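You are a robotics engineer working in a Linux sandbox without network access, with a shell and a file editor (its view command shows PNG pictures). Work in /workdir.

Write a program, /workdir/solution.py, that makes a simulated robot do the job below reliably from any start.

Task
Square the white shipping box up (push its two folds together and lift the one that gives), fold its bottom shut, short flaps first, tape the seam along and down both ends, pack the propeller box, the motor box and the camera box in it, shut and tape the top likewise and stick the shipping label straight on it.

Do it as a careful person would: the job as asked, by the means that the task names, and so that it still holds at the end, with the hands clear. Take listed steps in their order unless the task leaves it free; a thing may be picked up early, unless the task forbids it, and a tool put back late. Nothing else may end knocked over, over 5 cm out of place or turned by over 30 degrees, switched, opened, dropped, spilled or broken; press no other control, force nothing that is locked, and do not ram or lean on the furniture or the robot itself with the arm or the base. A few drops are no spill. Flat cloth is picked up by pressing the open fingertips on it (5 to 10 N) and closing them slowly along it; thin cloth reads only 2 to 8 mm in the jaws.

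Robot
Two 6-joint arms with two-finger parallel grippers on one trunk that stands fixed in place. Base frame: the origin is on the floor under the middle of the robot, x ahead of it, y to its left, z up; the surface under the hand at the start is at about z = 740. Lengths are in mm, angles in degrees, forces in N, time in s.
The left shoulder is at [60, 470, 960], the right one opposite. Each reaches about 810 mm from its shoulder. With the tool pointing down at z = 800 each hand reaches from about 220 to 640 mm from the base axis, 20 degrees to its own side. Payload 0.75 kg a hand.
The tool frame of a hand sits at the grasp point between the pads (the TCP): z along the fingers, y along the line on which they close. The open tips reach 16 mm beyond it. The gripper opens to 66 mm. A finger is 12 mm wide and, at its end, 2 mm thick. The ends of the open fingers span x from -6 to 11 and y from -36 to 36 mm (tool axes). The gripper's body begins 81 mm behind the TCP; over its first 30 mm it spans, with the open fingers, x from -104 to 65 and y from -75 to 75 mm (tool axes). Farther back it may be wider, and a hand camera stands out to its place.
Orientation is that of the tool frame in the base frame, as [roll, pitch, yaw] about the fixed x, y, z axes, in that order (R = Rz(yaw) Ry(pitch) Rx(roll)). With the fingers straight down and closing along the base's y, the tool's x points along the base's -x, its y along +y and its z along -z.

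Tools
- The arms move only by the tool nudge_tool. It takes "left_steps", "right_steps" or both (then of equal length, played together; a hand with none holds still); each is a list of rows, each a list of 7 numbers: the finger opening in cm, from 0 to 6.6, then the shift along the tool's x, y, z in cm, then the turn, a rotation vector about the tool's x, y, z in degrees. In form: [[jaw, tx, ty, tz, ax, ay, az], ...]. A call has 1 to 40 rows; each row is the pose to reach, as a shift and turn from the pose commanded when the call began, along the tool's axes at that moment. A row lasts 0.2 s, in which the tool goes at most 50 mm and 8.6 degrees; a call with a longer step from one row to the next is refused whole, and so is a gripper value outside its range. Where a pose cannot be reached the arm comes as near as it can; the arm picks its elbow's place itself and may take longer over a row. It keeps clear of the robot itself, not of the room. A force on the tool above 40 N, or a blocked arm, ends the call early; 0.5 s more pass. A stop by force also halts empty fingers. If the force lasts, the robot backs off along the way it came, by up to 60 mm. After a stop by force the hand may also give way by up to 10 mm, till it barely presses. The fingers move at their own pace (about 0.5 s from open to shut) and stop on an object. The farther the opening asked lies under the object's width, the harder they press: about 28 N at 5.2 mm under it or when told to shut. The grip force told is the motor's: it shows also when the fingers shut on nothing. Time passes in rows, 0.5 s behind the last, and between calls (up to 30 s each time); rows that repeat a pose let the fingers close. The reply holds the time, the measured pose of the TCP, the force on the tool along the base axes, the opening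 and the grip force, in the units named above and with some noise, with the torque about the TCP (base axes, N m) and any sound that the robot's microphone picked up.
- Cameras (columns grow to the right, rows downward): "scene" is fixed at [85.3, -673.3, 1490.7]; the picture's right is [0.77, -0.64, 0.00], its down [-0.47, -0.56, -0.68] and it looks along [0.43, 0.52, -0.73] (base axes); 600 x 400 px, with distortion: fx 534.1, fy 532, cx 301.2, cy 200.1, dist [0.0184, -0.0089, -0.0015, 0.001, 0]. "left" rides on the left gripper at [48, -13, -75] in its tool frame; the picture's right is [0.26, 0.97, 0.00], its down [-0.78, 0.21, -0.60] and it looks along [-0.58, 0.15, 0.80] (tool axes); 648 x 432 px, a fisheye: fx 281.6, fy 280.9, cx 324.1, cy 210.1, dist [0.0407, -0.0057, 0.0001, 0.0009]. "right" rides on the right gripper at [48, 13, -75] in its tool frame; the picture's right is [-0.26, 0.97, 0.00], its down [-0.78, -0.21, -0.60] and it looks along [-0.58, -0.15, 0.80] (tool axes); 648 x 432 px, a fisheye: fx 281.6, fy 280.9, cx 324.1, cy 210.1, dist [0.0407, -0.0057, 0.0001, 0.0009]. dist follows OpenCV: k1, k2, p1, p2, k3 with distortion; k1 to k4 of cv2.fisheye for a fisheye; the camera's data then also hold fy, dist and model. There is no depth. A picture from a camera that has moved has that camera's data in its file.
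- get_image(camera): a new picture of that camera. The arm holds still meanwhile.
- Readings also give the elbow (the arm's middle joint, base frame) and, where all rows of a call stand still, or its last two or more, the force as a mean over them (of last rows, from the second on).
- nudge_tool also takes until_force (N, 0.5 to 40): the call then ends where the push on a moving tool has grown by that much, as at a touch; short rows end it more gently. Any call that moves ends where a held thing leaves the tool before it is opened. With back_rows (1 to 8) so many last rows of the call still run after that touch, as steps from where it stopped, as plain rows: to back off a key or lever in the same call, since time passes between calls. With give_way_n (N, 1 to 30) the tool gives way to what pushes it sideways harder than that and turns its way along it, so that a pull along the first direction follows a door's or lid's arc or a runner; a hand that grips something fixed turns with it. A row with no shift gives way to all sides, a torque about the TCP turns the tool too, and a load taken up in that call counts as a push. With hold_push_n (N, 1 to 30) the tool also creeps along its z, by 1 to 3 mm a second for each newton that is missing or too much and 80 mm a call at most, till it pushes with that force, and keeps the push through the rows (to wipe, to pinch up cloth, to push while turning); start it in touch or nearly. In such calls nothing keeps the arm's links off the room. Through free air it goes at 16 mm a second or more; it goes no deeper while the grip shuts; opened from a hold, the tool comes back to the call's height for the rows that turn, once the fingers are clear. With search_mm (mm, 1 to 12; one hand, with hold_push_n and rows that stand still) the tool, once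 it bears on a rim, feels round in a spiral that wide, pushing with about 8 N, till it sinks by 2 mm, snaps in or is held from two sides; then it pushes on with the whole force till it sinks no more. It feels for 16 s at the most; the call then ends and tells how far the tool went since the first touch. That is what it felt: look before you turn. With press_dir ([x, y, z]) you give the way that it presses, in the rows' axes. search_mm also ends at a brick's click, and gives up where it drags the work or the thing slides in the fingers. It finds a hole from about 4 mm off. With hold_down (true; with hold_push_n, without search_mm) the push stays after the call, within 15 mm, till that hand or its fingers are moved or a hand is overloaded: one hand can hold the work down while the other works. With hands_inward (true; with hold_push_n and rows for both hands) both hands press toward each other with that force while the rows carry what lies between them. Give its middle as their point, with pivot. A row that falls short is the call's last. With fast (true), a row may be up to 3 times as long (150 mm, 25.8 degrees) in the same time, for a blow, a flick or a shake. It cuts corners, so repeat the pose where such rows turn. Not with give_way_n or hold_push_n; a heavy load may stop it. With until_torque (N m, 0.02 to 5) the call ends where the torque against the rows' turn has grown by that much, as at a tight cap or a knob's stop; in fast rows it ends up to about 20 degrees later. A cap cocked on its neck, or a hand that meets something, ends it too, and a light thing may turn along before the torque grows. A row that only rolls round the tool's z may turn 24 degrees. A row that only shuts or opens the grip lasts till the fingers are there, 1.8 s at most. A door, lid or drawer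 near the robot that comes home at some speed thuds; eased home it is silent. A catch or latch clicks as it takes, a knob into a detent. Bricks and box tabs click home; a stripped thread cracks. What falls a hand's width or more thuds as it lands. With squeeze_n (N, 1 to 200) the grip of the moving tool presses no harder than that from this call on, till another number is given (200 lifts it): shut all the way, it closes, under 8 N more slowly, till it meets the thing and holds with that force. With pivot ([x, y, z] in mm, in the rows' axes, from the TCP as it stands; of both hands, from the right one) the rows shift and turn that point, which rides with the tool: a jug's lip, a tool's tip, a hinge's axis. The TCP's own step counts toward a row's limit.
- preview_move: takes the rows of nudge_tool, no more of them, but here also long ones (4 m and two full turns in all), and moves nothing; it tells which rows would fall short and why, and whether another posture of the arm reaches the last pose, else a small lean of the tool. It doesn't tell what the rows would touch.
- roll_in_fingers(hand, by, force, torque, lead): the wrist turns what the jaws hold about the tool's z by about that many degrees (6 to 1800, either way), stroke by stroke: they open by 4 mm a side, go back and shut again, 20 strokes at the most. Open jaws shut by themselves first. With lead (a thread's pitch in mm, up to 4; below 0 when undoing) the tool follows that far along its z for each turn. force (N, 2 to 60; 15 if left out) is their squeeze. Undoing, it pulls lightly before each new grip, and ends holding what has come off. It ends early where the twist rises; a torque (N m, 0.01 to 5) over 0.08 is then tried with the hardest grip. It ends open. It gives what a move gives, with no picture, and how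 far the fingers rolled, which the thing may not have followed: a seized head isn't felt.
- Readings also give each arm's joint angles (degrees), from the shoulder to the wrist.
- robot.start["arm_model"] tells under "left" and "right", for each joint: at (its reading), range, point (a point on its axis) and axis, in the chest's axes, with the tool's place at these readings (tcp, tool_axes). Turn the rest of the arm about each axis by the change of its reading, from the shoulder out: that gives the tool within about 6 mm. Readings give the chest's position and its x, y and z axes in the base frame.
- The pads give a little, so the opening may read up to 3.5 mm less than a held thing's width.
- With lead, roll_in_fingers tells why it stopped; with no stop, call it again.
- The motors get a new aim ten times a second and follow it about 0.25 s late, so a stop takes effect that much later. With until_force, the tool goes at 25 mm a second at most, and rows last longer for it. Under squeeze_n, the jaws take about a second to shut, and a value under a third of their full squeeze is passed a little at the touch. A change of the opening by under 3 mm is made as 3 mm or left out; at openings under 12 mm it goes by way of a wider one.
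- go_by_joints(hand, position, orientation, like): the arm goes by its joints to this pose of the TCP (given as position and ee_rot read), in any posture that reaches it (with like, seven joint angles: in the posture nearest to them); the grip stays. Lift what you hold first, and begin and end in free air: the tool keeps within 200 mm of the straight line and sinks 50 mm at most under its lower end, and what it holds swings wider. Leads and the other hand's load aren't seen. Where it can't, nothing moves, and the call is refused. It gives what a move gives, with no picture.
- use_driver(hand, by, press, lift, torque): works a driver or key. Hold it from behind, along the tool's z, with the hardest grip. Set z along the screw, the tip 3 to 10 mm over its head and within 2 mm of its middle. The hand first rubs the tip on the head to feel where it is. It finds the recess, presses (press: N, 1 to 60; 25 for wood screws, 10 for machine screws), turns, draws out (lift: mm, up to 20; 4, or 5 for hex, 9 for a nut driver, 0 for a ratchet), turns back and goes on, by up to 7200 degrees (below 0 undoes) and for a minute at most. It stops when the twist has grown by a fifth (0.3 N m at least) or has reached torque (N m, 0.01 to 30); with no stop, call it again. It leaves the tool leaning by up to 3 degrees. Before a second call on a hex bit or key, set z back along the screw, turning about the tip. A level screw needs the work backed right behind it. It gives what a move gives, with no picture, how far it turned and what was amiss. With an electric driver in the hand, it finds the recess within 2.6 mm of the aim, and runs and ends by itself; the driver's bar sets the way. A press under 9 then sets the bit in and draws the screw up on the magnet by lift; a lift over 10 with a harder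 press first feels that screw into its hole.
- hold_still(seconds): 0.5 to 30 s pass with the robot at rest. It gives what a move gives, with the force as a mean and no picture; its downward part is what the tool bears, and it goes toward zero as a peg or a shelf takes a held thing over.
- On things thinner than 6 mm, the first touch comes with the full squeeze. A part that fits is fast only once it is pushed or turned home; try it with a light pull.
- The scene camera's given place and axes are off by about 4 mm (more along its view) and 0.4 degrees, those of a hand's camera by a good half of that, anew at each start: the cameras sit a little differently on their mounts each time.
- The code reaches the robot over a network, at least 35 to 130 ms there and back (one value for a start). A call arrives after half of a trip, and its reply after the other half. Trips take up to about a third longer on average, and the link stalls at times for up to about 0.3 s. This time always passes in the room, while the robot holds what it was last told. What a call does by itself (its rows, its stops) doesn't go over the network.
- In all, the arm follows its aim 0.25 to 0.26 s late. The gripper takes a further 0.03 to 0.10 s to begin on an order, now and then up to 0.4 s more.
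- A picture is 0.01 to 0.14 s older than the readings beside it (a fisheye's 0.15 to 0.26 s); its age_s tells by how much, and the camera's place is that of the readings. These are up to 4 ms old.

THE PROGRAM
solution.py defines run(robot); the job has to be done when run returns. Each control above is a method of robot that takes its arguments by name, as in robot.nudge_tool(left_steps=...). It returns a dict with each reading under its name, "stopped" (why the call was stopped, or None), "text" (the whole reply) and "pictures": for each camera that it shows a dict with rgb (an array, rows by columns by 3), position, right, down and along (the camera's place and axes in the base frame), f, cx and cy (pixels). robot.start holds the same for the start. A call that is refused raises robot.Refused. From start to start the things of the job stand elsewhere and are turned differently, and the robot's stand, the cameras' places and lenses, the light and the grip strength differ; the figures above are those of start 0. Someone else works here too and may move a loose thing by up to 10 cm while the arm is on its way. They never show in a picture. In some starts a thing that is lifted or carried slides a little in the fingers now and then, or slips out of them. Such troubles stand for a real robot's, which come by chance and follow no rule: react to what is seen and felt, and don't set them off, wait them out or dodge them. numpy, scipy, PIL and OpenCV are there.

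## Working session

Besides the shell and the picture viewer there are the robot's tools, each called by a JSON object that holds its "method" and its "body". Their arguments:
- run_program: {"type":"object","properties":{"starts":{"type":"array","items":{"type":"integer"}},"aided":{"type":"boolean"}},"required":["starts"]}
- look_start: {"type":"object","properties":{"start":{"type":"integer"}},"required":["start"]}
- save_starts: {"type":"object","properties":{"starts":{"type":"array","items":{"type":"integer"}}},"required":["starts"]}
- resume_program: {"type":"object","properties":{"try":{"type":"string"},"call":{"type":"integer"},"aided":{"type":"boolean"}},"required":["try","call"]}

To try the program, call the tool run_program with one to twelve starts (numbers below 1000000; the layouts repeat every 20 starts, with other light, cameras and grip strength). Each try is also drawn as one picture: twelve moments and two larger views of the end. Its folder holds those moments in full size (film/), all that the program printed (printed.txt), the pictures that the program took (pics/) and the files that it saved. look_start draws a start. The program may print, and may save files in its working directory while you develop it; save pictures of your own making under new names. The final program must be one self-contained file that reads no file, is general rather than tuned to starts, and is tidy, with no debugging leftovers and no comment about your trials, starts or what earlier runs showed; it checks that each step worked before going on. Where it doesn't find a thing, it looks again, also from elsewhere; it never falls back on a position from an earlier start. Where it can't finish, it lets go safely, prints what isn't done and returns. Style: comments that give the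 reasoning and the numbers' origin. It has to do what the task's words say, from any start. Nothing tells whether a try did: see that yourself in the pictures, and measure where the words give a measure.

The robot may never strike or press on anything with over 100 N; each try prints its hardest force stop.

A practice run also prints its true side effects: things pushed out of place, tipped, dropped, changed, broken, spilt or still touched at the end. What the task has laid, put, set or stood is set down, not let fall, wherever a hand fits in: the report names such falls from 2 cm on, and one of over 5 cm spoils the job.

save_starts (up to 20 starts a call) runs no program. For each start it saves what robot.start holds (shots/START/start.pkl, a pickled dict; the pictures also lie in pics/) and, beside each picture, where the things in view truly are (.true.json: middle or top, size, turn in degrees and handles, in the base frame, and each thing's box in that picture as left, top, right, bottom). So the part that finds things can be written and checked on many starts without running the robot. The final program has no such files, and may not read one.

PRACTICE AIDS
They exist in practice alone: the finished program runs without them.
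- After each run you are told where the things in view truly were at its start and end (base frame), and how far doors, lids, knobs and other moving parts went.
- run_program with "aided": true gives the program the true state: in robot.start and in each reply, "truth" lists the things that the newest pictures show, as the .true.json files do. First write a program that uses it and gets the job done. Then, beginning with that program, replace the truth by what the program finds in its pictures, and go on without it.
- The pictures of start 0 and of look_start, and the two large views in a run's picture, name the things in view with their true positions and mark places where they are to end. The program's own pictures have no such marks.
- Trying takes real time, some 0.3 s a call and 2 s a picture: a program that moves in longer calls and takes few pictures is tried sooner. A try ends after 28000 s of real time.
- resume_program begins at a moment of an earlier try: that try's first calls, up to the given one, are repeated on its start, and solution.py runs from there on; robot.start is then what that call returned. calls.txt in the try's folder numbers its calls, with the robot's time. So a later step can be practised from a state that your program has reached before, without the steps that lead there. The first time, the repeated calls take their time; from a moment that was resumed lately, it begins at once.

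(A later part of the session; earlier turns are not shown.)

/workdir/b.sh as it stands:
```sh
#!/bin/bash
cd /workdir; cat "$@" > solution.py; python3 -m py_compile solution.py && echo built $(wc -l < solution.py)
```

```bash
cd /workdir && cat final/7look.py final/8plan.py
```

```text
# ---------------------------------------------------------------------------------------------------------------
# Looking

# Joint angles from which the hand cameras see the whole mat. They are spread over the postures that the job needs,
# so that each joint's zero error shows, and they keep 100 mm above the table.
SURVEY = {
    "left": [(-16, 21, 112, -89, 81, -38), (-21, 12, 104, -67, 60, -105), (-54, 38, 56, -2, 91, -95), (-67, 38, 65, 17, 87, 7),
             (-39, 43, 50, -41, 91, 40), (-84, 55, 46, 63, 96, 125), (-90, 25, 86, 65, 40, 146), (-91, 8, 116, 69, 64, 90),
             (-54, -6, 131, -18, 19, 87)],
    "right": [(-24, -22, 135, 34, 90, -54), (-23, -17, 144, 62, 49, 104), (-5, 16, 114, 60, 84, 70), (60, 48, 41, 5, 80, 136),
              (61, 10, 109, -10, 34, 12), (68, -26, 152, -66, 36, -10), (45, 34, 74, -9, 111, -49), (70, 50, 52, -45, 113, -135),
              (97, 22, 104, -67, 78, -118)]}
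OVERVIEW = {"left": [pose([300, 300, 1040], ry(200)), pose([370, 130, 1050], ry(180))],
            "right": [pose([360, -500, 1040], ry(195)), pose([370, -200, 1060], ry(180))]}
# Until they are found: where things may lie on the table, and where the leaflet may stand at the nearest.
UNSEEN_THINGS = [block([500, 0, 780], [700, 1600, 100]), block([547, -150, 871], [10, 1260, 282], ry(20)), block([800, -150, 870], [410, 1260, 280])]
# A thing counts as seen if the pictures have edges along this share of its outline; chance gives less than half of it.
SEEN = 0.4


class Looker(Mover):
    """Adds the cameras, and with them the knowledge of where the things are."""

    def __init__(self, robot):
        super().__init__(robot)
        self.mounts = {h: inv(arm.told) @ told_pose(robot.start["pictures"][h]) for h, arm in self.arms.items()}
        # How far each camera sits off its given place.
        self.seats = {"scene": Unknown([4, 4, 6, 0.4, 0.4, 0.4]), **{h: Unknown([2, 2, 3.5, 0.25, 0.25, 0.25]) for h in HANDS}}
        self.wares = [Ware("propeller box", (140, 44, 30), YELLOW, (0, -40, 180, 10, 38)),
                      Ware("motor box", (52, 52, 40), RED, (41, 24, 0, 3, 0)),
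                      Ware("camera box", (70, 48, 34), BLUE, (-32, 24, 180, 3, 8))]
        self.box, self.gun, self.label = Box(), Gun("tape gun"), Label("label")
        self.feeder, self.leaflet = Feeder("label feeder"), Leaflet("leaflet")
        self.mat = None

    def shoot(self, camera):
        picture = self.robot.get_image(camera=camera)["pictures"][camera]
        T, seat, arm = told_pose(picture), self.seats[camera], self.arms.get(camera)
        if arm:
            q = arm.q = ik(camera, T @ inv(self.mounts[camera]))
        balls = np.vstack([true_balls(a, a.q, a.opening) for a in self.arms.values()])
        if arm:
            return Shot(picture, lambda: arm.pose_at(q) @ self.mounts[camera] @ nudged(seat.value), [arm.errors, seat], balls)
        return Shot(picture, lambda: T @ nudged(seat.value), [seat], balls)

    def others(self, thing):
        return [t for t in self.things if t is not thing]

    def tour(self):
        """Pictures of the whole mat, from all those survey postures that are free."""
        shots = []
        self.travel(**REST)
        for h in HANDS:
            for T in OVERVIEW[h] + [fk(h, q) for q in SURVEY[h]]:
                if not self.things or self.rehearse(self.space(), 20, lambda bot: bot.travel(**{h: T})).room > 20:
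                    self.travel(**{h: T})
                    shots.append(self.shoot(h))
            self.travel(**{h: REST[h]})
        return shots + [self.shoot("scene")]

    def survey(self):
        """Finds all things, and from them the errors of the arms and the cameras."""
        self.fixed, shots = UNSEEN_THINGS, []
        errors = [arm.errors for arm in self.arms.values()] + list(self.seats.values())
        things = [*self.wares, self.box, self.gun, self.label]
        for _ in range(2):
            shots += self.tour()
            rough_fit(shots, self.wares, errors)
            for thing in [*things, self.leaflet]:
                seek(shots, thing)
            fit(shots, things, [self.leaflet], errors)
            missing = [thing.name for thing in things if thing.met < SEEN]
            if not missing:
                break
        else:
            raise GiveUp("cannot find the " + ", ".join(missing))
        fit(shots, [self.leaflet], things, reaches=WIDE)
        self.feeder.where.expect(self.label.where.value)
        self.things = [*things, self.feeder, self.leaflet]
        cells = np.stack(np.meshgrid(np.arange(100, 900, 10), np.arange(-800, 520, 10), TABLE), axis=3)[:, :, 0]
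        kinds = np.array([shot.kind_at(shot.pixels(cells.reshape(-1, 3)).reshape(*cells.shape[:2], 2)) for shot in shots])
        green = (kinds == MAT).sum(axis=0) > 1 + 0.5 * (kinds != UNSEEN).sum(axis=0)
        green = cv2.morphologyEx(green.astype(np.uint8), cv2.MORPH_OPEN, np.ones((4, 4), np.uint8))
        self.mat = cv2.convexHull(cells[green > 0][:, :2].astype(np.float32))
        # Other work, all of it low, lies a hand's width beyond both ends of the mat.
        self.fixed = [block([500, y, TABLE], [1000, 1000, 80]) for y in (self.mat[:, 0, 1].min() - 570, self.mat[:, 0, 1].max() + 570)]

    def inside_mat(self, points):
        """How far inside the mat's edge the outermost point is. The mat ends where the table does."""
        return min(cv2.pointPolygonTest(self.mat, (float(p[0]), float(p[1])), True) for p in points)

    def viewpoint(self, hand, target):
        """A free pose from which the hand's camera sees the target, from the hand's own side and above the fingers."""
        space = self.space()
        for distance, elevation, swing, up in itertools.product((430, 370, 310), (48, 60, 75), (0, -20, 20, -45, 45), (1, -1)):
            sight = lean({"left": -60, "right": 105}[hand] + swing, 90 - elevation)
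            T = pose(target - distance * sight, axes_zx(sight, np.cross(up * Z, sight)) @ rx(-7)) @ inv(self.mounts[hand])
            if self.rehearse(space, 25, lambda bot: bot.travel(**{hand: T})).room > 25:
                return T
        return REST[hand]

    def views(self, thing):
        self.jaws(**{h: OPEN for h, arm in self.arms.items() if not arm.held})
        self.travel(**{h: self.viewpoint(h, thing.frame()[:3, 3]) for h in HANDS})
        return [self.shoot(camera) for camera in self.seats]

    def look(self, thing, *guesses):
        """Looks at a thing from both sides and takes the state that fits best. Gives the pictures.

        The guesses are copies of the thing. If none fits, they are sought all over the mat, at last from many more places.
        """
        guesses = guesses or [thing.at()]
        thing.become(guesses[0])
        shots = self.views(thing)
        for effort in range(3):
            shots += self.tour() if effort == 2 else []
            for guess in guesses:
                if effort:
                    seek(shots, guess)
                fit(shots, [guess], self.others(thing), reaches=WIDE)
            best = max(guesses, key=lambda guess: guess.met)
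            if best.met > SEEN:
                thing.become(best)
                return shots
        raise GiveUp(f"cannot find the {thing.name}")

    def arrive(self, thing, **poses):
        """Travels up to a thing and checks that it is still there. A small thing's place is measured anew from close by."""
        self.travel(**poses)
        shots = [self.shoot(camera) for camera in (*poses, "scene")]
        if thing is self.box:
            if share(shots, thing.inner_points(), MAT) > 0.04:
                raise Hindered("the shipping box has been moved")
        else:
            guess = thing.at()
            fit(shots[:1], [guess], self.others(thing))
            if guess.met < SEEN or gap(guess.frame(), thing.frame())[0] > 15:
                raise Hindered(f"the {thing.name} has been moved")
            thing.become(guess)

    def hold(self, hand, thing, grasp):
        """Checks that the hand holds the thing, and gives the grasp as the hand's camera shows it."""
        arm = self.arms[hand]
        if arm.opening < thing.width - 8:
            raise Hindered(f"the {thing.name} is not in the fingers")
        if not thing.holder:
            thing.taken_by(arm, inv(grasp))
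        shot = self.shoot(hand)
        for droop in (0, -12, 12, -24, 24):
            thing.slip.expect([0, 0, 0, 0, droop, 0])
            fit([shot], [thing], reaches=WIDE)
            if thing.met > 0.5:
                break
        thing.taken_by(arm, nudged(thing.slip.value * (thing.met > 0.5)) @ thing.in_hand)
        return inv(thing.in_hand)


# ---------------------------------------------------------------------------------------------------------------
# Planning. The arms reach little, so each stage of the work has its own place, found by rehearsing it there.
# An order is (space, action, arguments...); the space holds what the action must not touch.

AMPLE, FAIR, SCANT = 16.0, 8.0, -4.0    # room that ends a search; that needs no better place; below which nothing is tried

# The ways in which an action can be done, the plainest first.
WAYS = {
    slide: list(itertools.product((0, -45, -85, 45), ((36, -90), (44, -65), (24, -90)), itertools.product((0, -12), (1, -1)))),
    stand_up: [(1,), (-1,)],
    carry: [(slants,) for slants in itertools.product((0, 20, -20), repeat=2)],
    crease: [(slants,) for slants in itertools.product((12, 22, 2), repeat=2)],
    fold: [(swings,) for swings in itertools.product((35, 50, 20), repeat=2)],
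    tape: list(itertools.product((55, 45), (0, 25, -25))),
    flip: list(itertools.product((50, 40), (-30, -45, -15))),
    shove: list(itertools.product((0, 90), (50, 40), (-30, -45, 0))),
    flare: [(slants,) for slants in itertools.product((12, 24, 0), repeat=2)],
    stick: [(0,), (-30,), (30,)],
}


class Planner(Looker):
    def __init__(self, robot):
        super().__init__(robot)
        self.handling = self.box

    def best(self, need, space, action, *arguments):
        """The rehearsal of an order's roomiest way, or None if no way has more room than `need`."""
        best = None
        for way in WAYS.get(action, [()]):
            rehearsal = self.rehearse(space, need, action, *arguments, *way)
            if rehearsal.room > need:
                best, need = rehearsal, rehearsal.room + 2
                best.way = way
                if need > AMPLE:
                    break
        return best

    def room(self, need, orders):
        """The least room that the orders have, or `need` if they have no more than that."""
        least = AMPLE
        for order in orders:
            best = self.best(need, *order)
            if not best:
                return need
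            least = min(least, best.room)
        return least

    def do(self, action, thing, *arguments, touching=()):
        best = self.best(SCANT, self.space([thing, *touching]), action, thing, *arguments)
        if not best:
            raise Hindered(f"no room to {action.__name__.replace('_', ' ')} the {thing.name}")
        action(self, thing, *arguments, *best.way)

    def take(self, thing, hand, grasp):
        self.handling = thing
        self.do(pick, thing, hand, grasp)

    def lay(self, thing, place):
        """A thing that has turned in the fingers may have to be laid down farther from the robot."""
        order = put, thing, thing.holder.hand, inv(thing.in_hand)
        places = (shifted(place, x * X) for x in (0, 30, 60, 90))
        self.do(*order, next((T for T in places if self.best(SCANT, self.space(), *order, T)), place))
        self.handling = self.box

    def cleared(self):
        """The space that the box would have if the wares were out of its way."""
        return self.space([self.box, *self.wares])

    def room_for(self, work, box, need=-99):
        """The room of the orders that `work` gives for this box. A corner may stand out over the table's edge a little."""
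        support = self.inside_mat(box.footing()) + 40
        return min(support, self.room(need, work(box))) if support > need else need

    def site(self, work, model, around, transport, *details):
        """A copy of `model` at the place where `work` has most room and to which `transport` can bring the box.

        A coarse grid is searched from `around` outward, then the best place is improved by random steps.
        """
        space, box = self.cleared(), self.box
        start = self.best(SCANT, space, transport, box, None, *details)
        if not start:
            return None
        # Getting there need be no roomier than setting out.
        allowance = 2 + max(0, AMPLE - start.room)
        best, most, scale = model.at(*around), -60, vec(3, 3, 1)

        def places():
            grid = vec(*itertools.product(range(-6, 7), range(-5, 6), range(-3, 4))) * 9 * scale
            yield from around + grid[np.linalg.norm(grid / scale, axis=1).argsort()]
            for reach in np.geomspace(8, 1.5, 250):
                yield best.where.value[:3] + reach * scale * self.chance.normal(size=3)

        for place in places():
            there = model.at(*place)
            room = self.room_for(work, there, most + 0.5)
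            way = room > most + 0.5 and self.best(most + 0.5 - allowance, space, transport, box, there, *details)
            if way:
                best, most, passable = there, min(room, way.room + allowance), way.room > SCANT
                if most >= AMPLE:
                    break
        return best if most > SCANT and passable else None

    def grasps(self, space, need, ware, hand="left", slants=(22,), off=None):
        """The grasps with which the hand has more room than `need` to pick up the ware, the roomiest first."""
        turns = range(0, 360, 90 if ware.size[0] == ware.width else 180)
        grasps = [ware_grasp(ware, turn, slant, off) for slant in slants for turn in turns]
        rooms = [min(self.rehearse(space, need, pick, ware, hand, grasp).room, AMPLE) for grasp in grasps]
        return [grasps[k] for k in np.argsort(np.negative(rooms), kind="stable") if rooms[k] > need]

    def clear(self, orders, box):
        """Parks the wares that lie in the way of the orders, or that could not be picked up once the box is like `box`."""
        swept = np.vstack([balls for order in orders for balls in self.best(-np.inf, *order).swept])
        for _ in range(2 * len(self.wares)):
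            if not any(self.park(ware, swept, box) for ware in self.wares if not ware.packed):
                return

    def park(self, ware, swept, box):
        """Moves the ware, if need be, to a place on the far left from which it can be packed. Tells whether it did."""
        now, then = self.space([ware]), self.space([ware, self.box], [box])
        low = swept[swept[:, 2] - swept[:, 3] < TABLE + 60]

        def merit(x, y, *_):
            clearance = (np.hypot(low[:, 0] - x, low[:, 1] - y) - low[:, 3]).min(initial=999) - ware.size[0] / 2
            return min(clearance, AMPLE) + 0.2 * y

        packable = self.grasps(then, 0, ware)
        if packable and Space(ware.blocks()).gap(swept) > FAIR:
            return False
        least = merit(*ware.where.value) + 10 if packable else -np.inf
        picks = [(hand, grasp) for hand in HANDS for grasp in self.grasps(now, SCANT, ware, hand, (0, 22, 40), 0)[:2]]
        spots = [spot for spot in itertools.product(range(230, 520, 20), range(-60, 440, 20)) if self.inside_mat([spot]) > 20]
        for spot, turn in itertools.product(sorted(spots, key=lambda spot: -merit(*spot)), range(0, 360, 45)):
            if not picks or merit(*spot) < least:
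                break
            there = ware.at(*spot, turn)
            if self.inside_mat(there.solids()[0][0]) < 0 or now.gap(moved(there.frame(), ware.own_balls)) < 26:
                continue
            for hand, grasp in picks:
                if self.rehearse(now, AMPLE, put, ware, hand, grasp, there.frame()).room > AMPLE and self.grasps(then, FAIR, there):
                    self.take(ware, hand, grasp)
                    self.lay(ware, there.frame())
                    return True
        return False
```

```bash
cd /workdir && cat final/9job.py; cat r.sh; cat src/dev.py; cat /tmp/x.py; cat src/trace.py
```

```text
# ---------------------------------------------------------------------------------------------------------------
# The job

CREASED, HALF_SHUT, SHUT, FLARED = 86.0, 45.0, 90.0, -32.0    # where flaps rest after each treatment
SQUARING_PLACE, WORK_PLACE = vec(360, -60, 10), vec(360, -45, 48)    # near these, both arms reach the box best
TRIES = 5


class Job(Planner):
    def __init__(self, robot):
        super().__init__(robot)
        self.outcomes, self.gun_home, self.skew = [], None, None
        self.jams, self.jammed, self.taped, self.labelled = 0, False, set(), False

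    def change_box(self, outcomes, action, *arguments):
        """Does something to the box, and looks which of the possible outcomes has come about. Gives the pictures."""
        self.handling, self.outcomes = self.box, [*outcomes, self.box.at()]
        self.do(action, self.box, *arguments)
        return self.look_at_box()

    def look_at_box(self):
        outcomes, self.outcomes = self.outcomes, []
        return self.look(self.box, *outcomes)

    def make_room(self, work, around, transport, *details):
        """Sees to it that `work`, a function of the box that gives orders, has room: moves the box, parks the wares."""
        box = self.box
        for _ in range(3):
            room = self.room_for(work, box)
            there = room < FAIR and self.site(work, box, around, transport, *details)
            if not there or self.room_for(work, there) < room + 3:
                break
            self.clear([(self.cleared(), transport, box, there, *details), *work(there)], there)
            self.change_box([there], transport, there, *details)
        self.clear(work(box), box)

    def gun_room(self, gun):
        return self.rehearse(self.space([self.gun]), SCANT, pick, gun, "right", GUN_GRASP).room

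    def gun_spot(self):
        """The place farthest to the right at which the gun can be taken for taping."""
        for y, x, turn in itertools.product(range(-700, -400, 20), range(400, 600, 20), (10, 0, 20, 30)):
            there = self.gun.at(x, y, turn)
            if self.inside_mat(np.vstack([corners for corners, _ in there.solids()])) > 0 and self.gun_room(there) > AMPLE:
                return there
        return self.gun.at()

    def gun_is_ready(self):
        in_the_way = self.box.stance == "lying" and self.gun.where.value[1] > self.gun_spot().where.value[1] + 60
        return len(self.taped) == 2 or not in_the_way and self.gun_room(self.gun) > 0

    def gun_is_home(self):
        far, turned = gap(self.gun.frame(), self.gun_home.frame())
        return far < 25 and turned < 12

    def move_gun(self, there):
        self.take(self.gun, "right", PLAIN_GUN_GRASP)
        self.lay(self.gun, there.frame())
        self.look(self.gun)

    def open_box(self):
        box, space = self.box, self.cleared()
        self.make_room(lambda b: [(space, open_up, b), (space, stand_up, b.at(corner=35), None)], box.where.value[:3], slide)
        self.change_box([box.at(corner=corner) for corner in (35, 25, 45, 14)], open_up)

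    def stand_box(self):
        box, space = self.box, self.cleared()
        self.make_room(lambda b: [(space, stand_up, b, None)], box.where.value[:3], slide)

        def work(b):
            return [(space, carry, b, b.at(corner=90), 137)]

        there = self.site(work, box.at(corner=box.corner + 10, stance="on flaps"), SQUARING_PLACE, stand_up)
        if not there:
            raise Hindered("no room to stand the box up")
        self.clear([(space, stand_up, box, there), *work(there)], there)
        self.change_box([there, there.at(corner=box.corner), box.at(corner=2)], stand_up, there)

    def square_box(self):
        # Bent corners spring back by 47 degrees.
        box, space, bend = self.box, self.cleared(), 90 + 47 * np.sign(90 - self.box.corner)
        self.make_room(lambda b: [(space, carry, b, b.at(corner=90), bend)], SQUARING_PLACE, carry, None)
        self.change_box([box.at(corner=90), box.at(corner=80)], carry, box.at(corner=90), bend)

    def shutting(self, box, first=0):
        """The orders that shut the box's upper end, from the `first` on, and the one that gets it away afterwards."""
        space, shut = self.cleared(), box.at(flaps=SHUT)
        return [(space, crease, box, 26), (space, fold, box), (space, tape, box, self.gun),
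                (space, flip, shut, None) if box.stance == "on flaps" else (space, shove, shut, None)][first:]

    def crease_short_flaps(self):
        box = self.box
        self.make_room(self.shutting, WORK_PLACE, carry, None)
        outcomes = [box.at(flaps=[*short, *box.flaps.value[2:]]) for short in itertools.product((CREASED, 20), repeat=2)]
        self.change_box(outcomes, crease, max(14, 26 - 6 * self.jams))
        self.jammed = False

    def fold_long_flaps(self):
        box = self.box
        self.make_room(lambda b: self.shutting(b, 1), box.where.value[:3], shove)
        self.change_box([box.at(flaps=[CREASED, CREASED, *long]) for long in itertools.product((HALF_SHUT, 8), repeat=2)], fold)
        # Long flaps that stay upright have jammed on short ones that stand too high. Those get a tighter pinch.
        self.jammed = box.flaps.value[2:].min() < 28
        self.jams += self.jammed

    def tape_seam(self):
        box, gun, place = self.box, self.gun, self.gun.frame()
        self.make_room(lambda b: self.shutting(b, 2), box.where.value[:3], shove)
        self.take(gun, "right", GUN_GRASP)
        self.outcomes = [box.at(flaps=SHUT), box.at()]
        self.do(tape, box, gun)
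        box.flaps.expect(SHUT)
        self.lay(gun, place)
        shots = self.look_at_box()
        if min(share(shots, points, ORANGE, outward) for points, outward in box.tape_track()) > 0.85:
            self.taped.add(box.stance)

    def turn_over(self):
        box, space = self.box, self.cleared()
        self.make_room(lambda b: self.shutting(b, 3), box.where.value[:3], shove)
        there = self.site(lambda b: [(space, carry, b, None, None)], box.at(stance="on bottom", flaps=0), WORK_PLACE, flip)
        if not there:
            raise Hindered("no room to turn the box over")
        self.clear([(space, flip, box, there)], there)
        self.change_box([there], flip, there)

    def packing(self, box):
        space = self.cleared()
        return [(space, flare, box)] * bool(box.flaps.value[2:].max() > -20) + [(space, stow, box, ware) for ware in self.wares if not ware.packed]

    def flare_long_flaps(self):
        box = self.box
        self.make_room(self.packing, WORK_PLACE, carry, None)
        self.change_box([box.at(flaps=[0, 0, *long]) for long in itertools.product((FLARED, -10), repeat=2)], flare)

    def pack(self, ware):
        self.make_room(self.packing, WORK_PLACE, carry, None)
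        grasps = self.grasps(self.space([ware]), SCANT, ware)
        if not grasps:
            raise Hindered(f"no room to pick up the {ware.name}")
        self.take(ware, "left", grasps[0])
        self.do(stow, self.box, ware)
        if not self.note_if_packed(ware, [self.shoot("left")]):
            raise Hindered(f"the {ware.name} is not to be seen in the box")
        self.look_at_box()

    def note_if_packed(self, ware, shots):
        """The smallest ware covers 8 percent of the box's floor."""
        ware.packed = share(shots, self.box.floor_points(), ware.shapes[0][1]) > 0.03
        if ware.packed:
            self.things.remove(ware)
        return ware.packed

    def stick_label(self):
        box, label, space = self.box, self.label, self.cleared()
        if not label.holder:
            free = [box, label, self.feeder, *self.wares]
            self.skew = next((skew for skew in (-30, -15, 0, -45) if self.best(FAIR, self.space(free), peel, label, skew)), -30)
            self.make_room(lambda b: [(self.space(free, [b]), peel, label, self.skew), (space, stick, b, label, self.skew)], box.where.value[:3], shove)
            self.handling = label
            self.do(peel, label, self.skew, touching=[self.feeder])
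        shots = self.change_box([], stick, label, self.skew)
        # The label hides the tape on its side of the seam.
        self.labelled = share(shots, apply(box.rim(), [(x, y, CARD) for x in (4, 10) for y in range(-40, 41, 10)]), ORANGE) < 0.2
        if self.labelled:
            self.things.remove(label)

    def steps(self):
        """Each step with the test of whether it is done."""
        box, turned = self.box, self.box.stance == "on bottom"
        short, long = box.flaps.value[:2], box.flaps.value[2:]

        def shutting(end, stance, past):
            return [(f"fold the {end}'s short flaps", past or stance in self.taped or short.min() > 70 and not self.jammed, self.crease_short_flaps),
                    (f"fold the {end}'s long flaps", past or stance in self.taped or long.min() > 28, self.fold_long_flaps),
                    (f"tape the {end}", past or stance in self.taped, self.tape_seam)]

        return [("lay the tape gun ready", self.gun_is_ready(), lambda: self.move_gun(self.gun_spot())),
                ("open the flat box", box.stance != "lying" or box.corner > 18, self.open_box),
                ("stand the box bottom up", box.stance != "lying", self.stand_box),
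                ("square the box", turned or short.min() > 70 or abs(box.corner - 90) < 4, self.square_box),
                *shutting("bottom", "on flaps", turned),
                ("turn the box over", turned, self.turn_over),
                ("bend the long top flaps out", turned and (long.max() < -20 or self.wares[-1].packed), self.flare_long_flaps),
                *((f"pack the {ware.name}", ware.packed, functools.partial(self.pack, ware)) for ware in self.wares),
                *((name, turned and done, act) for name, done, act in shutting("top", "on bottom", False)),
                ("stick the label on", self.labelled, self.stick_label),
                ("put the tape gun back", self.gun_is_home(), lambda: self.move_gun(self.gun_home))]

    def let_go(self):
        """Draws both hands back from whatever they touch, and puts back what they hold."""
        for arm in self.arms.values():
            if arm.held and arm.opening < arm.held.width - 8:
                arm.held.set_free()
        self.grip(**{h: min(OPEN, arm.opening + 12) for h, arm in self.arms.items() if not arm.held})
        for h, arm in self.arms.items():
            arm.goal = arm.pose
            if self.space().gap(self.balls(h)) < 10:
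                away = shifted(arm.goal, 60 * unit(Z - 0.5 * arm.goal[:3, 2]))
                if self.rehearse(Space(self.fixed), SCANT, lambda bot: bot.travel(**{h: away})).room > SCANT:
                    self.move(**{h: away}, step=6)
        if self.handling.holder and self.handling is not self.label:
            self.lay(self.handling, self.handling.at().frame())

    def recover(self):
        """After a hindrance: lets go, and looks where the box and the thing that was being handled now are."""
        self.let_go()
        thing, shots = self.handling, self.look_at_box()
        if thing in self.wares and self.box.stance == "on bottom" and self.note_if_packed(thing, shots):
            return
        if thing is not self.box and not thing.holder:
            self.look(thing)

    def attempt(self, name, act):
        self.handling = self.box
        for action in (act, self.recover, self.recover):
            try:
                return action()
            except Hindered as why:
                print(f"While trying to {name}: {why}.")
        raise GiveUp(f"could not {name}")

    def work(self):
        """Always takes the first step that is not done, so that one that has come undone is done again."""
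        tries = collections.Counter()
        while True:
            name, act = next(((name, act) for name, done, act in self.steps() if not done), (None, None))
            if not name:
                return
            tries[name] += 1
            if tries[name] > TRIES:
                raise GiveUp(f"could not {name}")
            self.attempt(name, act)

    def run(self):
        try:
            self.take_over(*HANDS)
            self.survey()
            self.gun_home = self.gun.at()
            self.work()
            print("The box is packed, taped and labelled.")
        except (GiveUp, Hindered) as why:
            undone = [name for name, done, _ in self.steps() if not done] if self.gun_home else ["everything"]
            print(f"Giving up: {why}. Not done: {'; '.join(undone)}.")
            with contextlib.suppress(Hindered):
                self.let_go()
        with contextlib.suppress(Hindered):
            self.travel(**REST)


def run(robot):
    Job(robot).run()
#!/bin/bash
# r.sh [run call [stop_at]]: dev build
cd /workdir; : > /tmp/r.py
[ -n "$1" ] && [ "$1" != - ] && echo "RESUME = ('$(basename $(ls -d runs/$1*|head -1))', $2)" >> /tmp/r.py
[ -n "$3" ] && echo "STOP_AT = \"$3\"" >> /tmp/r.py
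./b.sh final/*.py src/dev.py /tmp/r.py $EXTRA


# ---- development only
import pickle, time, traceback
np.set_printoptions(precision=1, suppress=True, linewidth=220)
_out = open('out.txt', 'w'); _print = print
def log(*a): _print(*a, file=_out, flush=True)
def print(*a): _print(*a); log('PRINT', *a)
RESUME = None
TRUE = {'shipping box': 'white shipping box', 'tape gun': 'blue tape gun'}
class Count:
    def __init__(s, r): s.r = r; s.start = r.start; s.n = 0; s.Refused = r.Refused; s.truth = {}; s.heard = []; s.t = 0
    def __getattr__(s, k):
        f = getattr(s.r, k)
        def g(**kw):
            s.n += 1
            try: r = f(**kw)
            except s.Refused as e: log('  call', s.n, k, 'REFUSED', str(e)[:150]); raise
            s.t = r.get('t', s.t)
            if k == 'get_image':
                for x in r.get('truth') or []: s.truth[x['name']] = dict(x, n=s.n)
                return r
            extra = [l for l in r.get('text', '').split('\n') if l and not l.startswith(('t:', 'left_', 'right_', 'chest', 'left joints', 'right joints', 'stopped in')) and 'stops so far' not in l]
            s.heard += ['%d:%s' % (s.n, l[7:30]) for l in extra if l.startswith('heard')]; extra = [l for l in extra if not l.startswith('heard')]
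            if r.get('stopped') or extra: log('  call', s.n, 'STOP', (r.get('stopped') or '')[:100], [e[:120] for e in extra])
            return r
        return g
class Pick(pickle.Pickler):
    def persistent_id(s, o):
        if isinstance(o, Count): return 'robot'
        if isinstance(o, type) and globals().get(o.__name__) is o: return o.__name__
class Unpick(pickle.Unpickler):
    def persistent_load(s, k): return None if k == 'robot' else globals()[k]
_share = share
def share(shots, points, colour, outward=None):
    v = _share(shots, points, colour, outward)
    if colour != MAT or v > 0.01: log('    share', colour, len(points), '%.2f' % v)
    return v
class Dev(Job):
    def n(s): return s.robot.n
    def shoot(s, camera):
        shot = super().shoot(camera); shot.n = s.n(); shot.camera = camera
        s.__dict__.setdefault('cams', {})[s.n()] = (camera, shot.frames()[0], np.vstack([true_balls(a, a.q, a.opening) for a in s.arms.values()])); return shot
    def tell(s, thing):
        tr = s.robot.truth; fresh = lambda k: tr[k] if k in tr and tr[k]['n'] > s.n() - 4 else None
        if thing is s.box:
            a = ' '.join(''.join(w[0] for w in k.replace('white shipping ', '').split()[1:3]).upper() + '=%.0f' % v['now'] for k, v in sorted(tr.items()) if 'now' in v and fresh(k))
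            t = fresh('white shipping box'); off = ''
            if t:
                W = [T @ [CARD / 2, 0, 0, 1] for T in thing.frames()[6::3]]
                d = min((w[:3] - t['centre'] for w in W), key=np.linalg.norm); off = 'off %s yaw %s tilt %s' % (d, t.get('yaw'), t.get('tilt'))
            return '%s %s fl %s met %.2f | %s %s' % (thing.stance, thing.where.value, thing.flaps.value.round(), thing.met, off, a)
        t = fresh(next((k for k in tr if thing.name in k and (thing.name != 'label' or k.endswith('label'))), ''))
        T = thing.frame()
        return '%s %s %.1f met %.2f | %s' % (thing.name, T[:3, 3], heading(T[:, 0]), thing.met, 'off %s yaw %s tilt %s' % (T[:3, 3] - t['centre'], t.get('yaw'), t.get('tilt')) if t else '')
    def look(s, thing, *g):
        shots = super().look(thing, *g); thing.met = max([x.met for x in g] or [-1])
        log('  ', s.n(), 'look', s.tell(thing), ['%.2f' % x.met for x in g]); s.dump(); return shots
    def arrive(s, thing, **poses):
        super().arrive(thing, **poses)
        if thing is not s.box: log('  ', s.n(), 'arrive', s.tell(thing))
    def hold(s, hand, thing, grasp):
        r = super().hold(hand, thing, grasp); D = inv(grasp) @ r
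        log('  ', s.n(), 'hold', s.tell(thing), 'grasp moved', D[:3, 3], logr(D[:3, :3]), 'gap', s.arms[hand].opening); return r
    def do(s, action, thing, *args, touching=()):
        b = s.best(-200, s.space([thing, *touching]), action, thing, *args); n = s.n()
        log(' ', n, action.__name__, thing.name[:6], 'room %.0f' % b.room, b.way, *[a.where.value for a in args if isinstance(a, Box)])
        try: super().do(action, thing, *args, touching=touching)
        finally:
            if s.robot.heard: log('    heard', ' '.join(s.robot.heard)); s.robot.heard = []
    def dump(s): pickle.dump(s.__dict__.get('cams'), open('cams.pkl', 'wb'))
    def attempt(s, name, act):
        with open('state%d.pkl' % s.n(), 'wb') as f: Pick(f).dump(s.__dict__)
        log('STEP', s.n(), name, 't=%.0f cpu=%.0f' % (s.robot.t, time.process_time()))
        if name == STOP_AT: raise SystemExit
        return super().attempt(name, act)
    def take_over(s, *hands):
        if not (RESUME and s.n() == RESUME[1]): super().take_over(*hands)
    def work(s):
        if RESUME: s.gun_home = s.home
        super().work()
    def survey(s):
        if RESUME: return
        super().survey()
        for t in s.things[:6]: log('  survey', t.name, t.where.value, '%.2f' % t.met)
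        for h in HANDS: log('  err', h, s.arms[h].errors.value)
STOP_AT = None
def run(robot):
    job = Dev.__new__(Dev) if RESUME else Dev(Count(robot))
    if RESUME:
        d = Unpick(open('/workdir/runs/%s/state%d.pkl' % RESUME, 'rb')).load(); d['robot'] = Count(robot); job.__dict__.update(dict(jams=0, jammed=False, skew=None), **d); job.robot.n = RESUME[1]
        Dev.home = job.gun_home
    try: job.run()
    except SystemExit: pass
    except Exception: log(traceback.format_exc())
    job.dump(); log('END', job.n(), 't=%.0f cpu=%.0f' % (job.robot.t, time.process_time()))
def tape(bot, box, gun, steepest, swing):
    rim = box.rim(); real = isinstance(bot, Dev)
    def roller(y, z, pitch): return rim @ pose([0, y, z], np.column_stack([-Z, -Y, -X]) @ rz(pitch)) @ pose(-gun.tip) @ inv(gun.in_hand)
    def roll(rows):
        for y, z, pitch, push_y, push_z, step in rows:
            bot.move(right=roller(y + dy, z, pitch), push={"right": rim[:3, :3] @ [0, push_y, push_z]}, step=step, turn=3, wait=int(y == -122))
    def beside_seam(height): return rim @ tip_at([62, -10, height], lean(180 + swing, 48), rz(swing) @ X, -2)
    def at(): return apply(inv(rim) @ bot.arms['right'].pose @ gun.in_hand, gun.tip) - [0, dy, 0]
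    dy = 0
    bot.jaws(left=30); bot.travel(left=beside_seam(60)); bot.settle('left'); bot.move(left=beside_seam(CARD), step=8, push={"left": -20 * Z})
    if not real: return
    bot.box.flaps.expect(90)
    bot.travel(right=roller(40, 70, 45))
    for v, dy in (('A', 0), ('B', 0), ('A', 5), ('B', 5), ('A', -6), ('B', -6)):
        log('VARIANT', v, dy); TRACE['from'] = 200
        bot.hold('right', gun, GUN_GRASP); roll([(30, 40, 45, 0, 0, 10)]); bot.settle('right')
        roll([(30, 14, 45, 2, -7, 5), (96, 13.7, 55, 2, -7, 6)]); log('   top', *bot.robot.heard); bot.robot.heard = []; TRACE['from'] = 0
        if v == 'A':
            roll([(y, z, 55, *r) for y, z, *r in ((112, 13, 2, -7, 2), (122, 11, 1, -7, 2), (134, 6, 0, 0, 3))]); bot.settle('right')
            roll([(y, z, 55, *r) for y, z, *r in ((122, 6, -8, 0, 3), (122, -15, -8, -2, 3), (122, -50, -8, -3, 4))])
        else:
            top = at()[2]
            for y in range(100, 140, 4):
                roll([(y, 13.7, 55, 2, -7, 2)])
                if at()[2] < top - 6: break
            y = min(at()[1], 124) - 2
            roll([(y, 4, 55, -8, -2, 3), (y, -15, 55, -8, -2, 3), (y, -50, 55, -8, -3, 4)])
        TRACE['from'] = 200
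        roll([(134, -50, 55, 0, 0, 5), (134, -20, 55, 0, 0, 3), (134, 30, 45, 0, 0, 5), (134, 110, 25, 0, 0, 8)]); log('   away', *bot.robot.heard); bot.robot.heard = []
        bot.shoot('scene'); bot.shoot('left')
    raise SystemExit
WAYS[tape] = [(55, 25)]
TRACE = {}
_move = Dev.move
def _tmove(s, *a, **k):
    _move(s, *a, **k)
    if s.gun.holder and 'right' in k:
        rim = s.box.rim(); G = inv(rim) @ s.gun.frame(); p = apply(G, s.gun.tip)
        if abs(p[0]) < 30 and p[1] > TRACE.get('from', -999) and p[2] < 60:
            arm = s.arms['right']; goal = apply(inv(rim) @ arm.goal @ s.gun.in_hand, s.gun.tip); F = rim[:3, :3].T @ s.reply['right_force']
            s.shoot('scene'); t = s.robot.truth; g = t['blue tape gun']; b = t['white shipping box']
            if 'off' not in TRACE:
                W = [T @ [CARD / 2, 0, 0, 1] for T in s.box.frames()[6::3]]; TRACE['off'] = min((w[:3] - b['centre'] for w in W), key=np.linalg.norm); TRACE['b'] = np.array(b['centre'])
            c, hd = (apply(inv(rim), np.array(x) + TRACE['off']) for x in (g['centre'], g['handles'][0]))
            n0 = G[:3, :3] @ unit([93.4, 17.3, 0]); w = np.cross(n0, unit(c - hd)); R = rotv(np.degrees(w)) @ G[:3, :3]
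            log('    ', s.n(), 'goal', goal, 'read', p, 'true', c + R @ s.gun.tip, 'twist', np.degrees(w), 'F', F.round(), 'box', (rim[:3, :3].T @ (b['centre'] - TRACE['b'])).round(), b['tilt'], 'fresh' * (g['n'] == s.n()), *s.robot.heard); s.robot.heard = []
Dev.move = _tmove
_attempt = Dev.attempt
def _once(s, name, act):
    _attempt(s, name, act)
    if TRACE.get('once', True): raise SystemExit
Dev.attempt = _once
```

```bash
cd /workdir && cat final/1geo.py final/2bot.py
```

```text
"""Squares up the flat shipping box, shuts and tapes its bottom, packs it, shuts and tapes its top and labels it.

Lengths are in mm, angles in degrees, forces in N. Poses are 4 x 4 matrices in the base frame.
"""
import collections
import contextlib
import copy
import functools
import itertools

import cv2
import numpy as np
from scipy.spatial.transform import Rotation

X, Y, Z = np.eye(3)
HANDS = ("left", "right")
TABLE = 740.0


class Hindered(Exception):
    """A motion could not be made as planned. The step looks again and has another try."""


class GiveUp(Exception):
    """A step cannot be done."""


class Unknown:
    """Numbers that the pictures have to tell, with what is expected of them beforehand and how surely."""

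    def __init__(self, spread, value=0.0):
        self.spread = np.array(spread, float)
        self.expect(value)

    def expect(self, value):
        self.value = np.zeros(len(self.spread)) + value
        self.expected = self.value.copy()


# ---------------------------------------------------------------------------------------------------------------
# Geometry


def vec(*v):
    return np.array(v, float)


def unit(v):
    v = np.asarray(v, float)
    return v / np.linalg.norm(v)


def sin(deg):
    return np.sin(np.radians(deg))


def cos(deg):
    return np.cos(np.radians(deg))


def rx(deg):
    c, s = cos(deg), sin(deg)
    return np.array([[1, 0, 0], [0, c, -s], [0, s, c]])


def ry(deg):
    c, s = cos(deg), sin(deg)
    return np.array([[c, 0, s], [0, 1, 0], [-s, 0, c]])


def rz(deg):
    c, s = cos(deg), sin(deg)
    return np.array([[c, -s, 0], [s, c, 0], [0, 0, 1]])


def rotv(v):
    """Rotation matrix of a rotation vector."""
    return cv2.Rodrigues(np.radians(np.asarray(v, float)))[0]


def logr(R):
    return Rotation.from_matrix(R).as_rotvec(degrees=True)


def pose(p=(0, 0, 0), R=None):
    T = np.eye(4)
    T[:3, 3] = p
    if R is not None:
        T[:3, :3] = R
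    return T


def nudged(v):
    """The pose of a shift and a rotation vector."""
    return pose(v[:3], rotv(v[3:6]))


def shifted(T, d):
    return pose(T[:3, 3] + np.asarray(d, float), T[:3, :3])


def inv(T):
    return pose(-T[:3, :3].T @ T[:3, 3], T[:3, :3].T)


def apply(T, points):
    return np.asarray(points, float) @ T[:3, :3].T + T[:3, 3]


def axes_zx(z, x):
    """Axes with that z and with x as near to `x` as can be."""
    z = unit(z)
    x = unit(np.asarray(x, float) - z * np.dot(x, z))
    return np.array([x, [z[1] * x[2] - z[2] * x[1], z[2] * x[0] - z[0] * x[2], z[0] * x[1] - z[1] * x[0]], z]).T


def blend(A, B, s):
    return pose(A[:3, 3] + s * (B[:3, 3] - A[:3, 3]), A[:3, :3] @ rotv(s * logr(A[:3, :3].T @ B[:3, :3])))


def gap(A, B):
    """Distance and angle between two poses."""
    cosine = (np.sum(A[:3, :3] * B[:3, :3]) - 1) / 2
    return np.linalg.norm(A[:3, 3] - B[:3, 3]), np.degrees(np.arccos(np.clip(cosine, -1, 1)))


def wrap(angle, period=360.0):
    return (angle + period / 2) % period - period / 2


def heading(v):
    return np.degrees(np.arctan2(v[1], v[0]))


def lean(azimuth, angle):
    """The direction that points down, swung by `angle` toward `azimuth`."""
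    return rz(azimuth) @ vec(sin(angle), 0, -cos(angle))


def tip_at(point, z, x, across=3.5):
    """Tool pose with the fingers' end at `point`. That end spans x from -2 to 9; `across` picks the place on it."""
    R = axes_zx(z, x)
    return pose(np.asarray(point, float) - R @ [across, 0, 16], R)


# ---------------------------------------------------------------------------------------------------------------
# The arms

# Link lengths as they follow from robot.start["arm_model"]; the left arm is the right one's mirror.
SHOULDER = {"left": vec(60, 470, 960), "right": vec(60, -470, 960)}
MIRROR = {"left": vec(-1, 1, 1, -1, 1, -1), "right": np.ones(6)}
UPPER, FORE, HAND = vec(59.55, 0, 300), 300.0, 199.7
# The joints' ranges less a reserve for sag, friction and zero errors; elbow and wrist stay clear of being straight.
Q_MIN, Q_MAX = vec(-120, -95, 22, -168, 8, -168), vec(120, 68, 168, 168, 121, 168)


def other(hand):
    return HANDS[hand == "left"]


def chain(hand, q):
    """Tool pose, and a point on and the direction of each joint's axis."""
    R1 = rz(q[0])
    R2 = R1 @ ry(q[1])
    R3 = R2 @ ry(q[2])
    R4 = R3 @ rz(q[3])
    R6 = R4 @ ry(q[4]) @ rz(q[5])
    s = SHOULDER[hand]
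    e = s + R2 @ UPPER
    w = e + R3[:, 2] * FORE
    return (pose(w + R6[:, 2] * HAND, R6), np.array([s, s, e, w, w, w]),
            np.array([Z, R1[:, 1], R1[:, 1], R3[:, 2], R4[:, 1], R6[:, 2]]))


def fk(hand, q):
    return chain(hand, q)[0]


def ik(hand, T, flipped=False):
    """Elbow-up joint angles for a tool pose. The wrist bends one way only, so no path crosses its singularity."""
    w = T[:3, 3] - T[:3, 2] * HAND - SHOULDER[hand]
    q1 = np.degrees(np.arctan2(w[1], w[0]))
    d, a = np.linalg.norm(w), np.linalg.norm(UPPER)
    bend = np.arccos(np.clip((d * d - a * a - FORE ** 2) / (2 * a * FORE), -1, 1))
    lean = np.arctan2(np.hypot(w[0], w[1]), w[2]) - np.arctan2(FORE * np.sin(bend), a + FORE * np.cos(bend))
    off = np.arctan2(UPPER[0], UPPER[2])
    q2, q3 = np.degrees(lean - off), np.degrees(bend + off)
    W = (rz(q1) @ ry(q2 + q3)).T @ T[:3, :3]
    sign = -1 if flipped else 1
    q4 = np.degrees(np.arctan2(sign * W[1, 2], sign * W[0, 2]))
    q5 = sign * np.degrees(np.arccos(np.clip(W[2, 2], -1, 1)))
    V = (rz(q4) @ ry(q5)).T @ W
    return vec(q1, q2, q3, q4, q5, np.degrees(np.arctan2(V[1, 0], V[0, 0])))


# A joint comes to rest short of its command: by its friction in the way it last turned, and by what its soft
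# drive yields to a torque. Both were measured on the arms (degrees; degrees per N m).
FRICTION = vec(0.15, 0.5, 0.42, 0.19, 0.26, 0.2)
FRICTION_PER_NM = vec(0, 0.088, 0, 0, 0, 0)
YIELD_PER_NM = vec(0.3, 0.205, 0.085, 0.54, 0.25, 1.1)
OPEN = 66.0


def joint_torques(points, axes, at, force, last=5):
    """Torques (N m) that a force at a point puts on the joints up to `last`."""
    torques = np.einsum("ij,ij->i", np.cross(at - points, force), axes) / 1000
    torques[last + 1:] = 0
    return torques


class Arm:
    """One arm. `q` are its joints as read; poses are true ones, corrected by the errors that the pictures showed."""

    def __init__(self, hand):
        self.hand = hand
        # Zero errors of the six joints, then the shift and the tilt of the arm's foot (it dips a little forward).
        self.errors = Unknown([1, 1, 1, 3, 3, 3, 4, 4, 3, 0.3, 0.3], [0] * 9 + [0.1, 0.4])
        self.q = self.told = self.opening = self.cmd = self.goal = self.held = None
        self.way, self.trim, self.push = np.zeros(6), np.zeros(6), np.zeros(3)
        self.jaw = OPEN

    def read(self, reply):
        h = self.hand
        self.told = pose(reply[h + "_position"], Rotation.from_euler("xyz", reply[h + "_ee_rot"], degrees=True).as_matrix())
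        self.q = ik(h, self.told, flipped=reply[h + "_joint angles"][5] < 0)
        self.opening = reply[h + "_finger_gap"]

    def foot(self):
        errors, shoulder = self.errors.value, SHOULDER[self.hand]
        R = rotv([errors[9], errors[10], 0])
        return pose(shoulder + errors[6:9] - R @ shoulder, R)

    def pose_at(self, q):
        return self.foot() @ fk(self.hand, q + self.errors.value[:6])

    def joints_at(self, T):
        return ik(self.hand, inv(self.foot()) @ T) - self.errors.value[:6]

    @property
    def pose(self):
        return self.pose_at(self.q)

    def command(self, q, before, push):
        """The pose to command so that the joints come from `before` to q and press with `push` there."""
        self.way = np.where(np.abs(q - before) > 0.03, np.sign(q - before), self.way)
        T, points, axes = chain(self.hand, q)
        weights = [((points[1] + points[2]) / 2, 0.8, 1), ((points[2] + points[3]) / 2, 0.7, 2), (apply(T, [-12, 0, -110]), 0.9, 5)]
        tip = apply(T, [3.5, 0, 16])
        if self.held:
            weights.append((apply(T @ self.held.in_hand, self.held.middle), self.held.mass, 5))
            tip = apply(T @ self.held.in_hand, self.held.tip)
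        torque = sum(joint_torques(points, axes, at, -9.81 * kg * Z, last) for at, kg, last in weights)
        torque -= joint_torques(points, axes, tip, push)
        friction = FRICTION + FRICTION_PER_NM * np.abs(torque)
        return fk(self.hand, q + self.way * friction - YIELD_PER_NM * torque + self.trim)


def subdivide(starts, paths, step, turn):
    """Cuts the hands' paths alike into pieces of at most `step` mm and `turn` degrees."""
    before, rows = dict(starts), {h: [] for h in paths}
    for k in range(len(next(iter(paths.values())))):
        n = max(int(np.ceil(max(np.array(gap(before[h], paths[h][k])) / [step, turn]) - 1e-3)) for h in paths) or 1
        for h in paths:
            rows[h] += [blend(before[h], paths[h][k], (i + 1) / n) for i in range(n)]
            before[h] = paths[h][k]
    return rows


def as_lists(poses):
    return {h: p if isinstance(p, list) else [p] for h, p in poses.items()}


class Bot:
    """Moves the soft arms to true poses, and presses with them by commanding what the wanted force will bend them."""

    def __init__(self, robot):
        self.robot = robot
        self.arms = {h: Arm(h) for h in HANDS}
        self.read(robot.start)

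    def read(self, reply):
        self.reply = reply
        for arm in self.arms.values():
            arm.read(reply)

    def take_over(self, *hands):
        """Rows count from the commanded pose, which no reading tells: command one that holds the arm where it is."""
        for h in hands:
            arm = self.arms[h]
            arm.way, arm.trim = np.zeros(6), np.zeros(6)
            arm.cmd = arm.command(arm.q, arm.q, arm.push)
            try:
                self.read(self.robot.go_by_joints(
                    hand=h, position=arm.cmd[:3, 3].tolist(), like=np.insert(arm.q * MIRROR[h], 2, 0).tolist(),
                    orientation=Rotation.from_matrix(arm.cmd[:3, :3]).as_euler("xyz", degrees=True).tolist()))
            except self.robot.Refused:
                arm.cmd = arm.told
            arm.goal = arm.pose

    def send(self, commands, wait):
        """Plays commanded poses and then `wait` rows at rest. Gives the reason if the robot stopped on the way."""
        rows = subdivide({h: self.arms[h].cmd for h in commands}, commands, 49, 8.5)
        rows = {h: r + r[-1:] * wait for h, r in rows.items()}
        for first in range(0, len(next(iter(rows.values()))), 40):
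            steps = {}
            for h in rows:
                arm, part = self.arms[h], rows[h][first:first + 40]
                shifts = [inv(arm.cmd) @ T for T in part]
                steps[h + "_steps"] = [[arm.jaw / 10, *(D[:3, 3] / 10).tolist(), *logr(D[:3, :3]).tolist()] for D in shifts]
                arm.cmd = part[-1]
            self.read(self.robot.nudge_tool(**steps))
            stopped = self.reply["stopped"]
            if stopped:
                self.take_over(*rows)
                return stopped
        return None

    def follow(self, joint_rows, push=None, wait=1):
        """Takes the arms through rows of joint angles; `push` is reached within the first three rows.

        The force is reckoned from the motors, and friction alone can trip its stop: then the rest goes at half speed.
        """
        for _ in range(3):
            commands = {}
            for h, rows in joint_rows.items():
                arm, wanted = self.arms[h], np.asarray((push or {}).get(h, np.zeros(3)), float)
                before, commands[h] = arm.q, []
                for k, q in enumerate(rows):
                    share = min(1.0, (k + 1) / min(3, len(rows)))
                    commands[h].append(arm.command(q, before, arm.push + share * (wanted - arm.push)))
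                    before = np.where(np.abs(q - before) > 0.03, q, before)
                arm.goal, arm.push = arm.pose_at(rows[-1]), wanted
            stopped = self.send(commands, wait)
            for arm in self.arms.values():
                if arm.held and arm.opening < arm.held.width - 8:
                    raise Hindered(f"the {arm.held.name} has left the fingers")
            if not stopped:
                return
            k = np.argmin(sum(np.abs(np.array(rows) - self.arms[h].q).sum(axis=1) for h, rows in joint_rows.items()))
            rest = {h: [self.arms[h].q] + rows[k:] for h, rows in joint_rows.items()}
            joint_rows = {h: [q for a, b in zip(rows, rows[1:]) for q in ((a + b) / 2, b)] for h, rows in rest.items()}
        raise Hindered(stopped)

    def move(self, step=25, turn=6, push=None, wait=1, **poses):
        """Moves the hands on straight lines through one pose each, or through lists of as many poses."""
        rows = subdivide({h: self.arms[h].goal for h in poses}, as_lists(poses), step, turn)
        self.follow({h: [self.arms[h].joints_at(T) for T in rows[h]] for h in rows}, push, wait)

    def settle(self, *hands, tolerance=1.0):
        """In free air: trims the commands until the hands are where they were sent. Straight moves keep the trim."""
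        for _ in range(5):
            commands = {}
            for h in hands:
                arm = self.arms[h]
                far, turned = gap(arm.pose, arm.goal)
                if far > tolerance or turned > 0.7 * tolerance:
                    q = arm.joints_at(arm.goal)
                    short = q - arm.q
                    arm.trim = np.clip(arm.trim + np.where(short * arm.way > 0, 0.9, 0.4) * short * (np.abs(short) > 0.03), -2, 2)
                    commands[h] = [arm.command(q, arm.q, arm.push)]
            if not commands:
                return
            if self.send(commands, wait=0):
                raise Hindered("a hand met something")

    def jaws(self, **openings):
        """Sets the openings that the jaws take with the next move."""
        for h, opening in openings.items():
            self.arms[h].jaw = opening

    def grip(self, **openings):
        """Opens or shuts the jaws with the hands still. Card that gives way can stop the call; then it is repeated."""
        self.jaws(**openings)
        for _ in range(2):
            if not self.send({h: [self.arms[h].cmd] for h in openings}, wait=2):
                return
```

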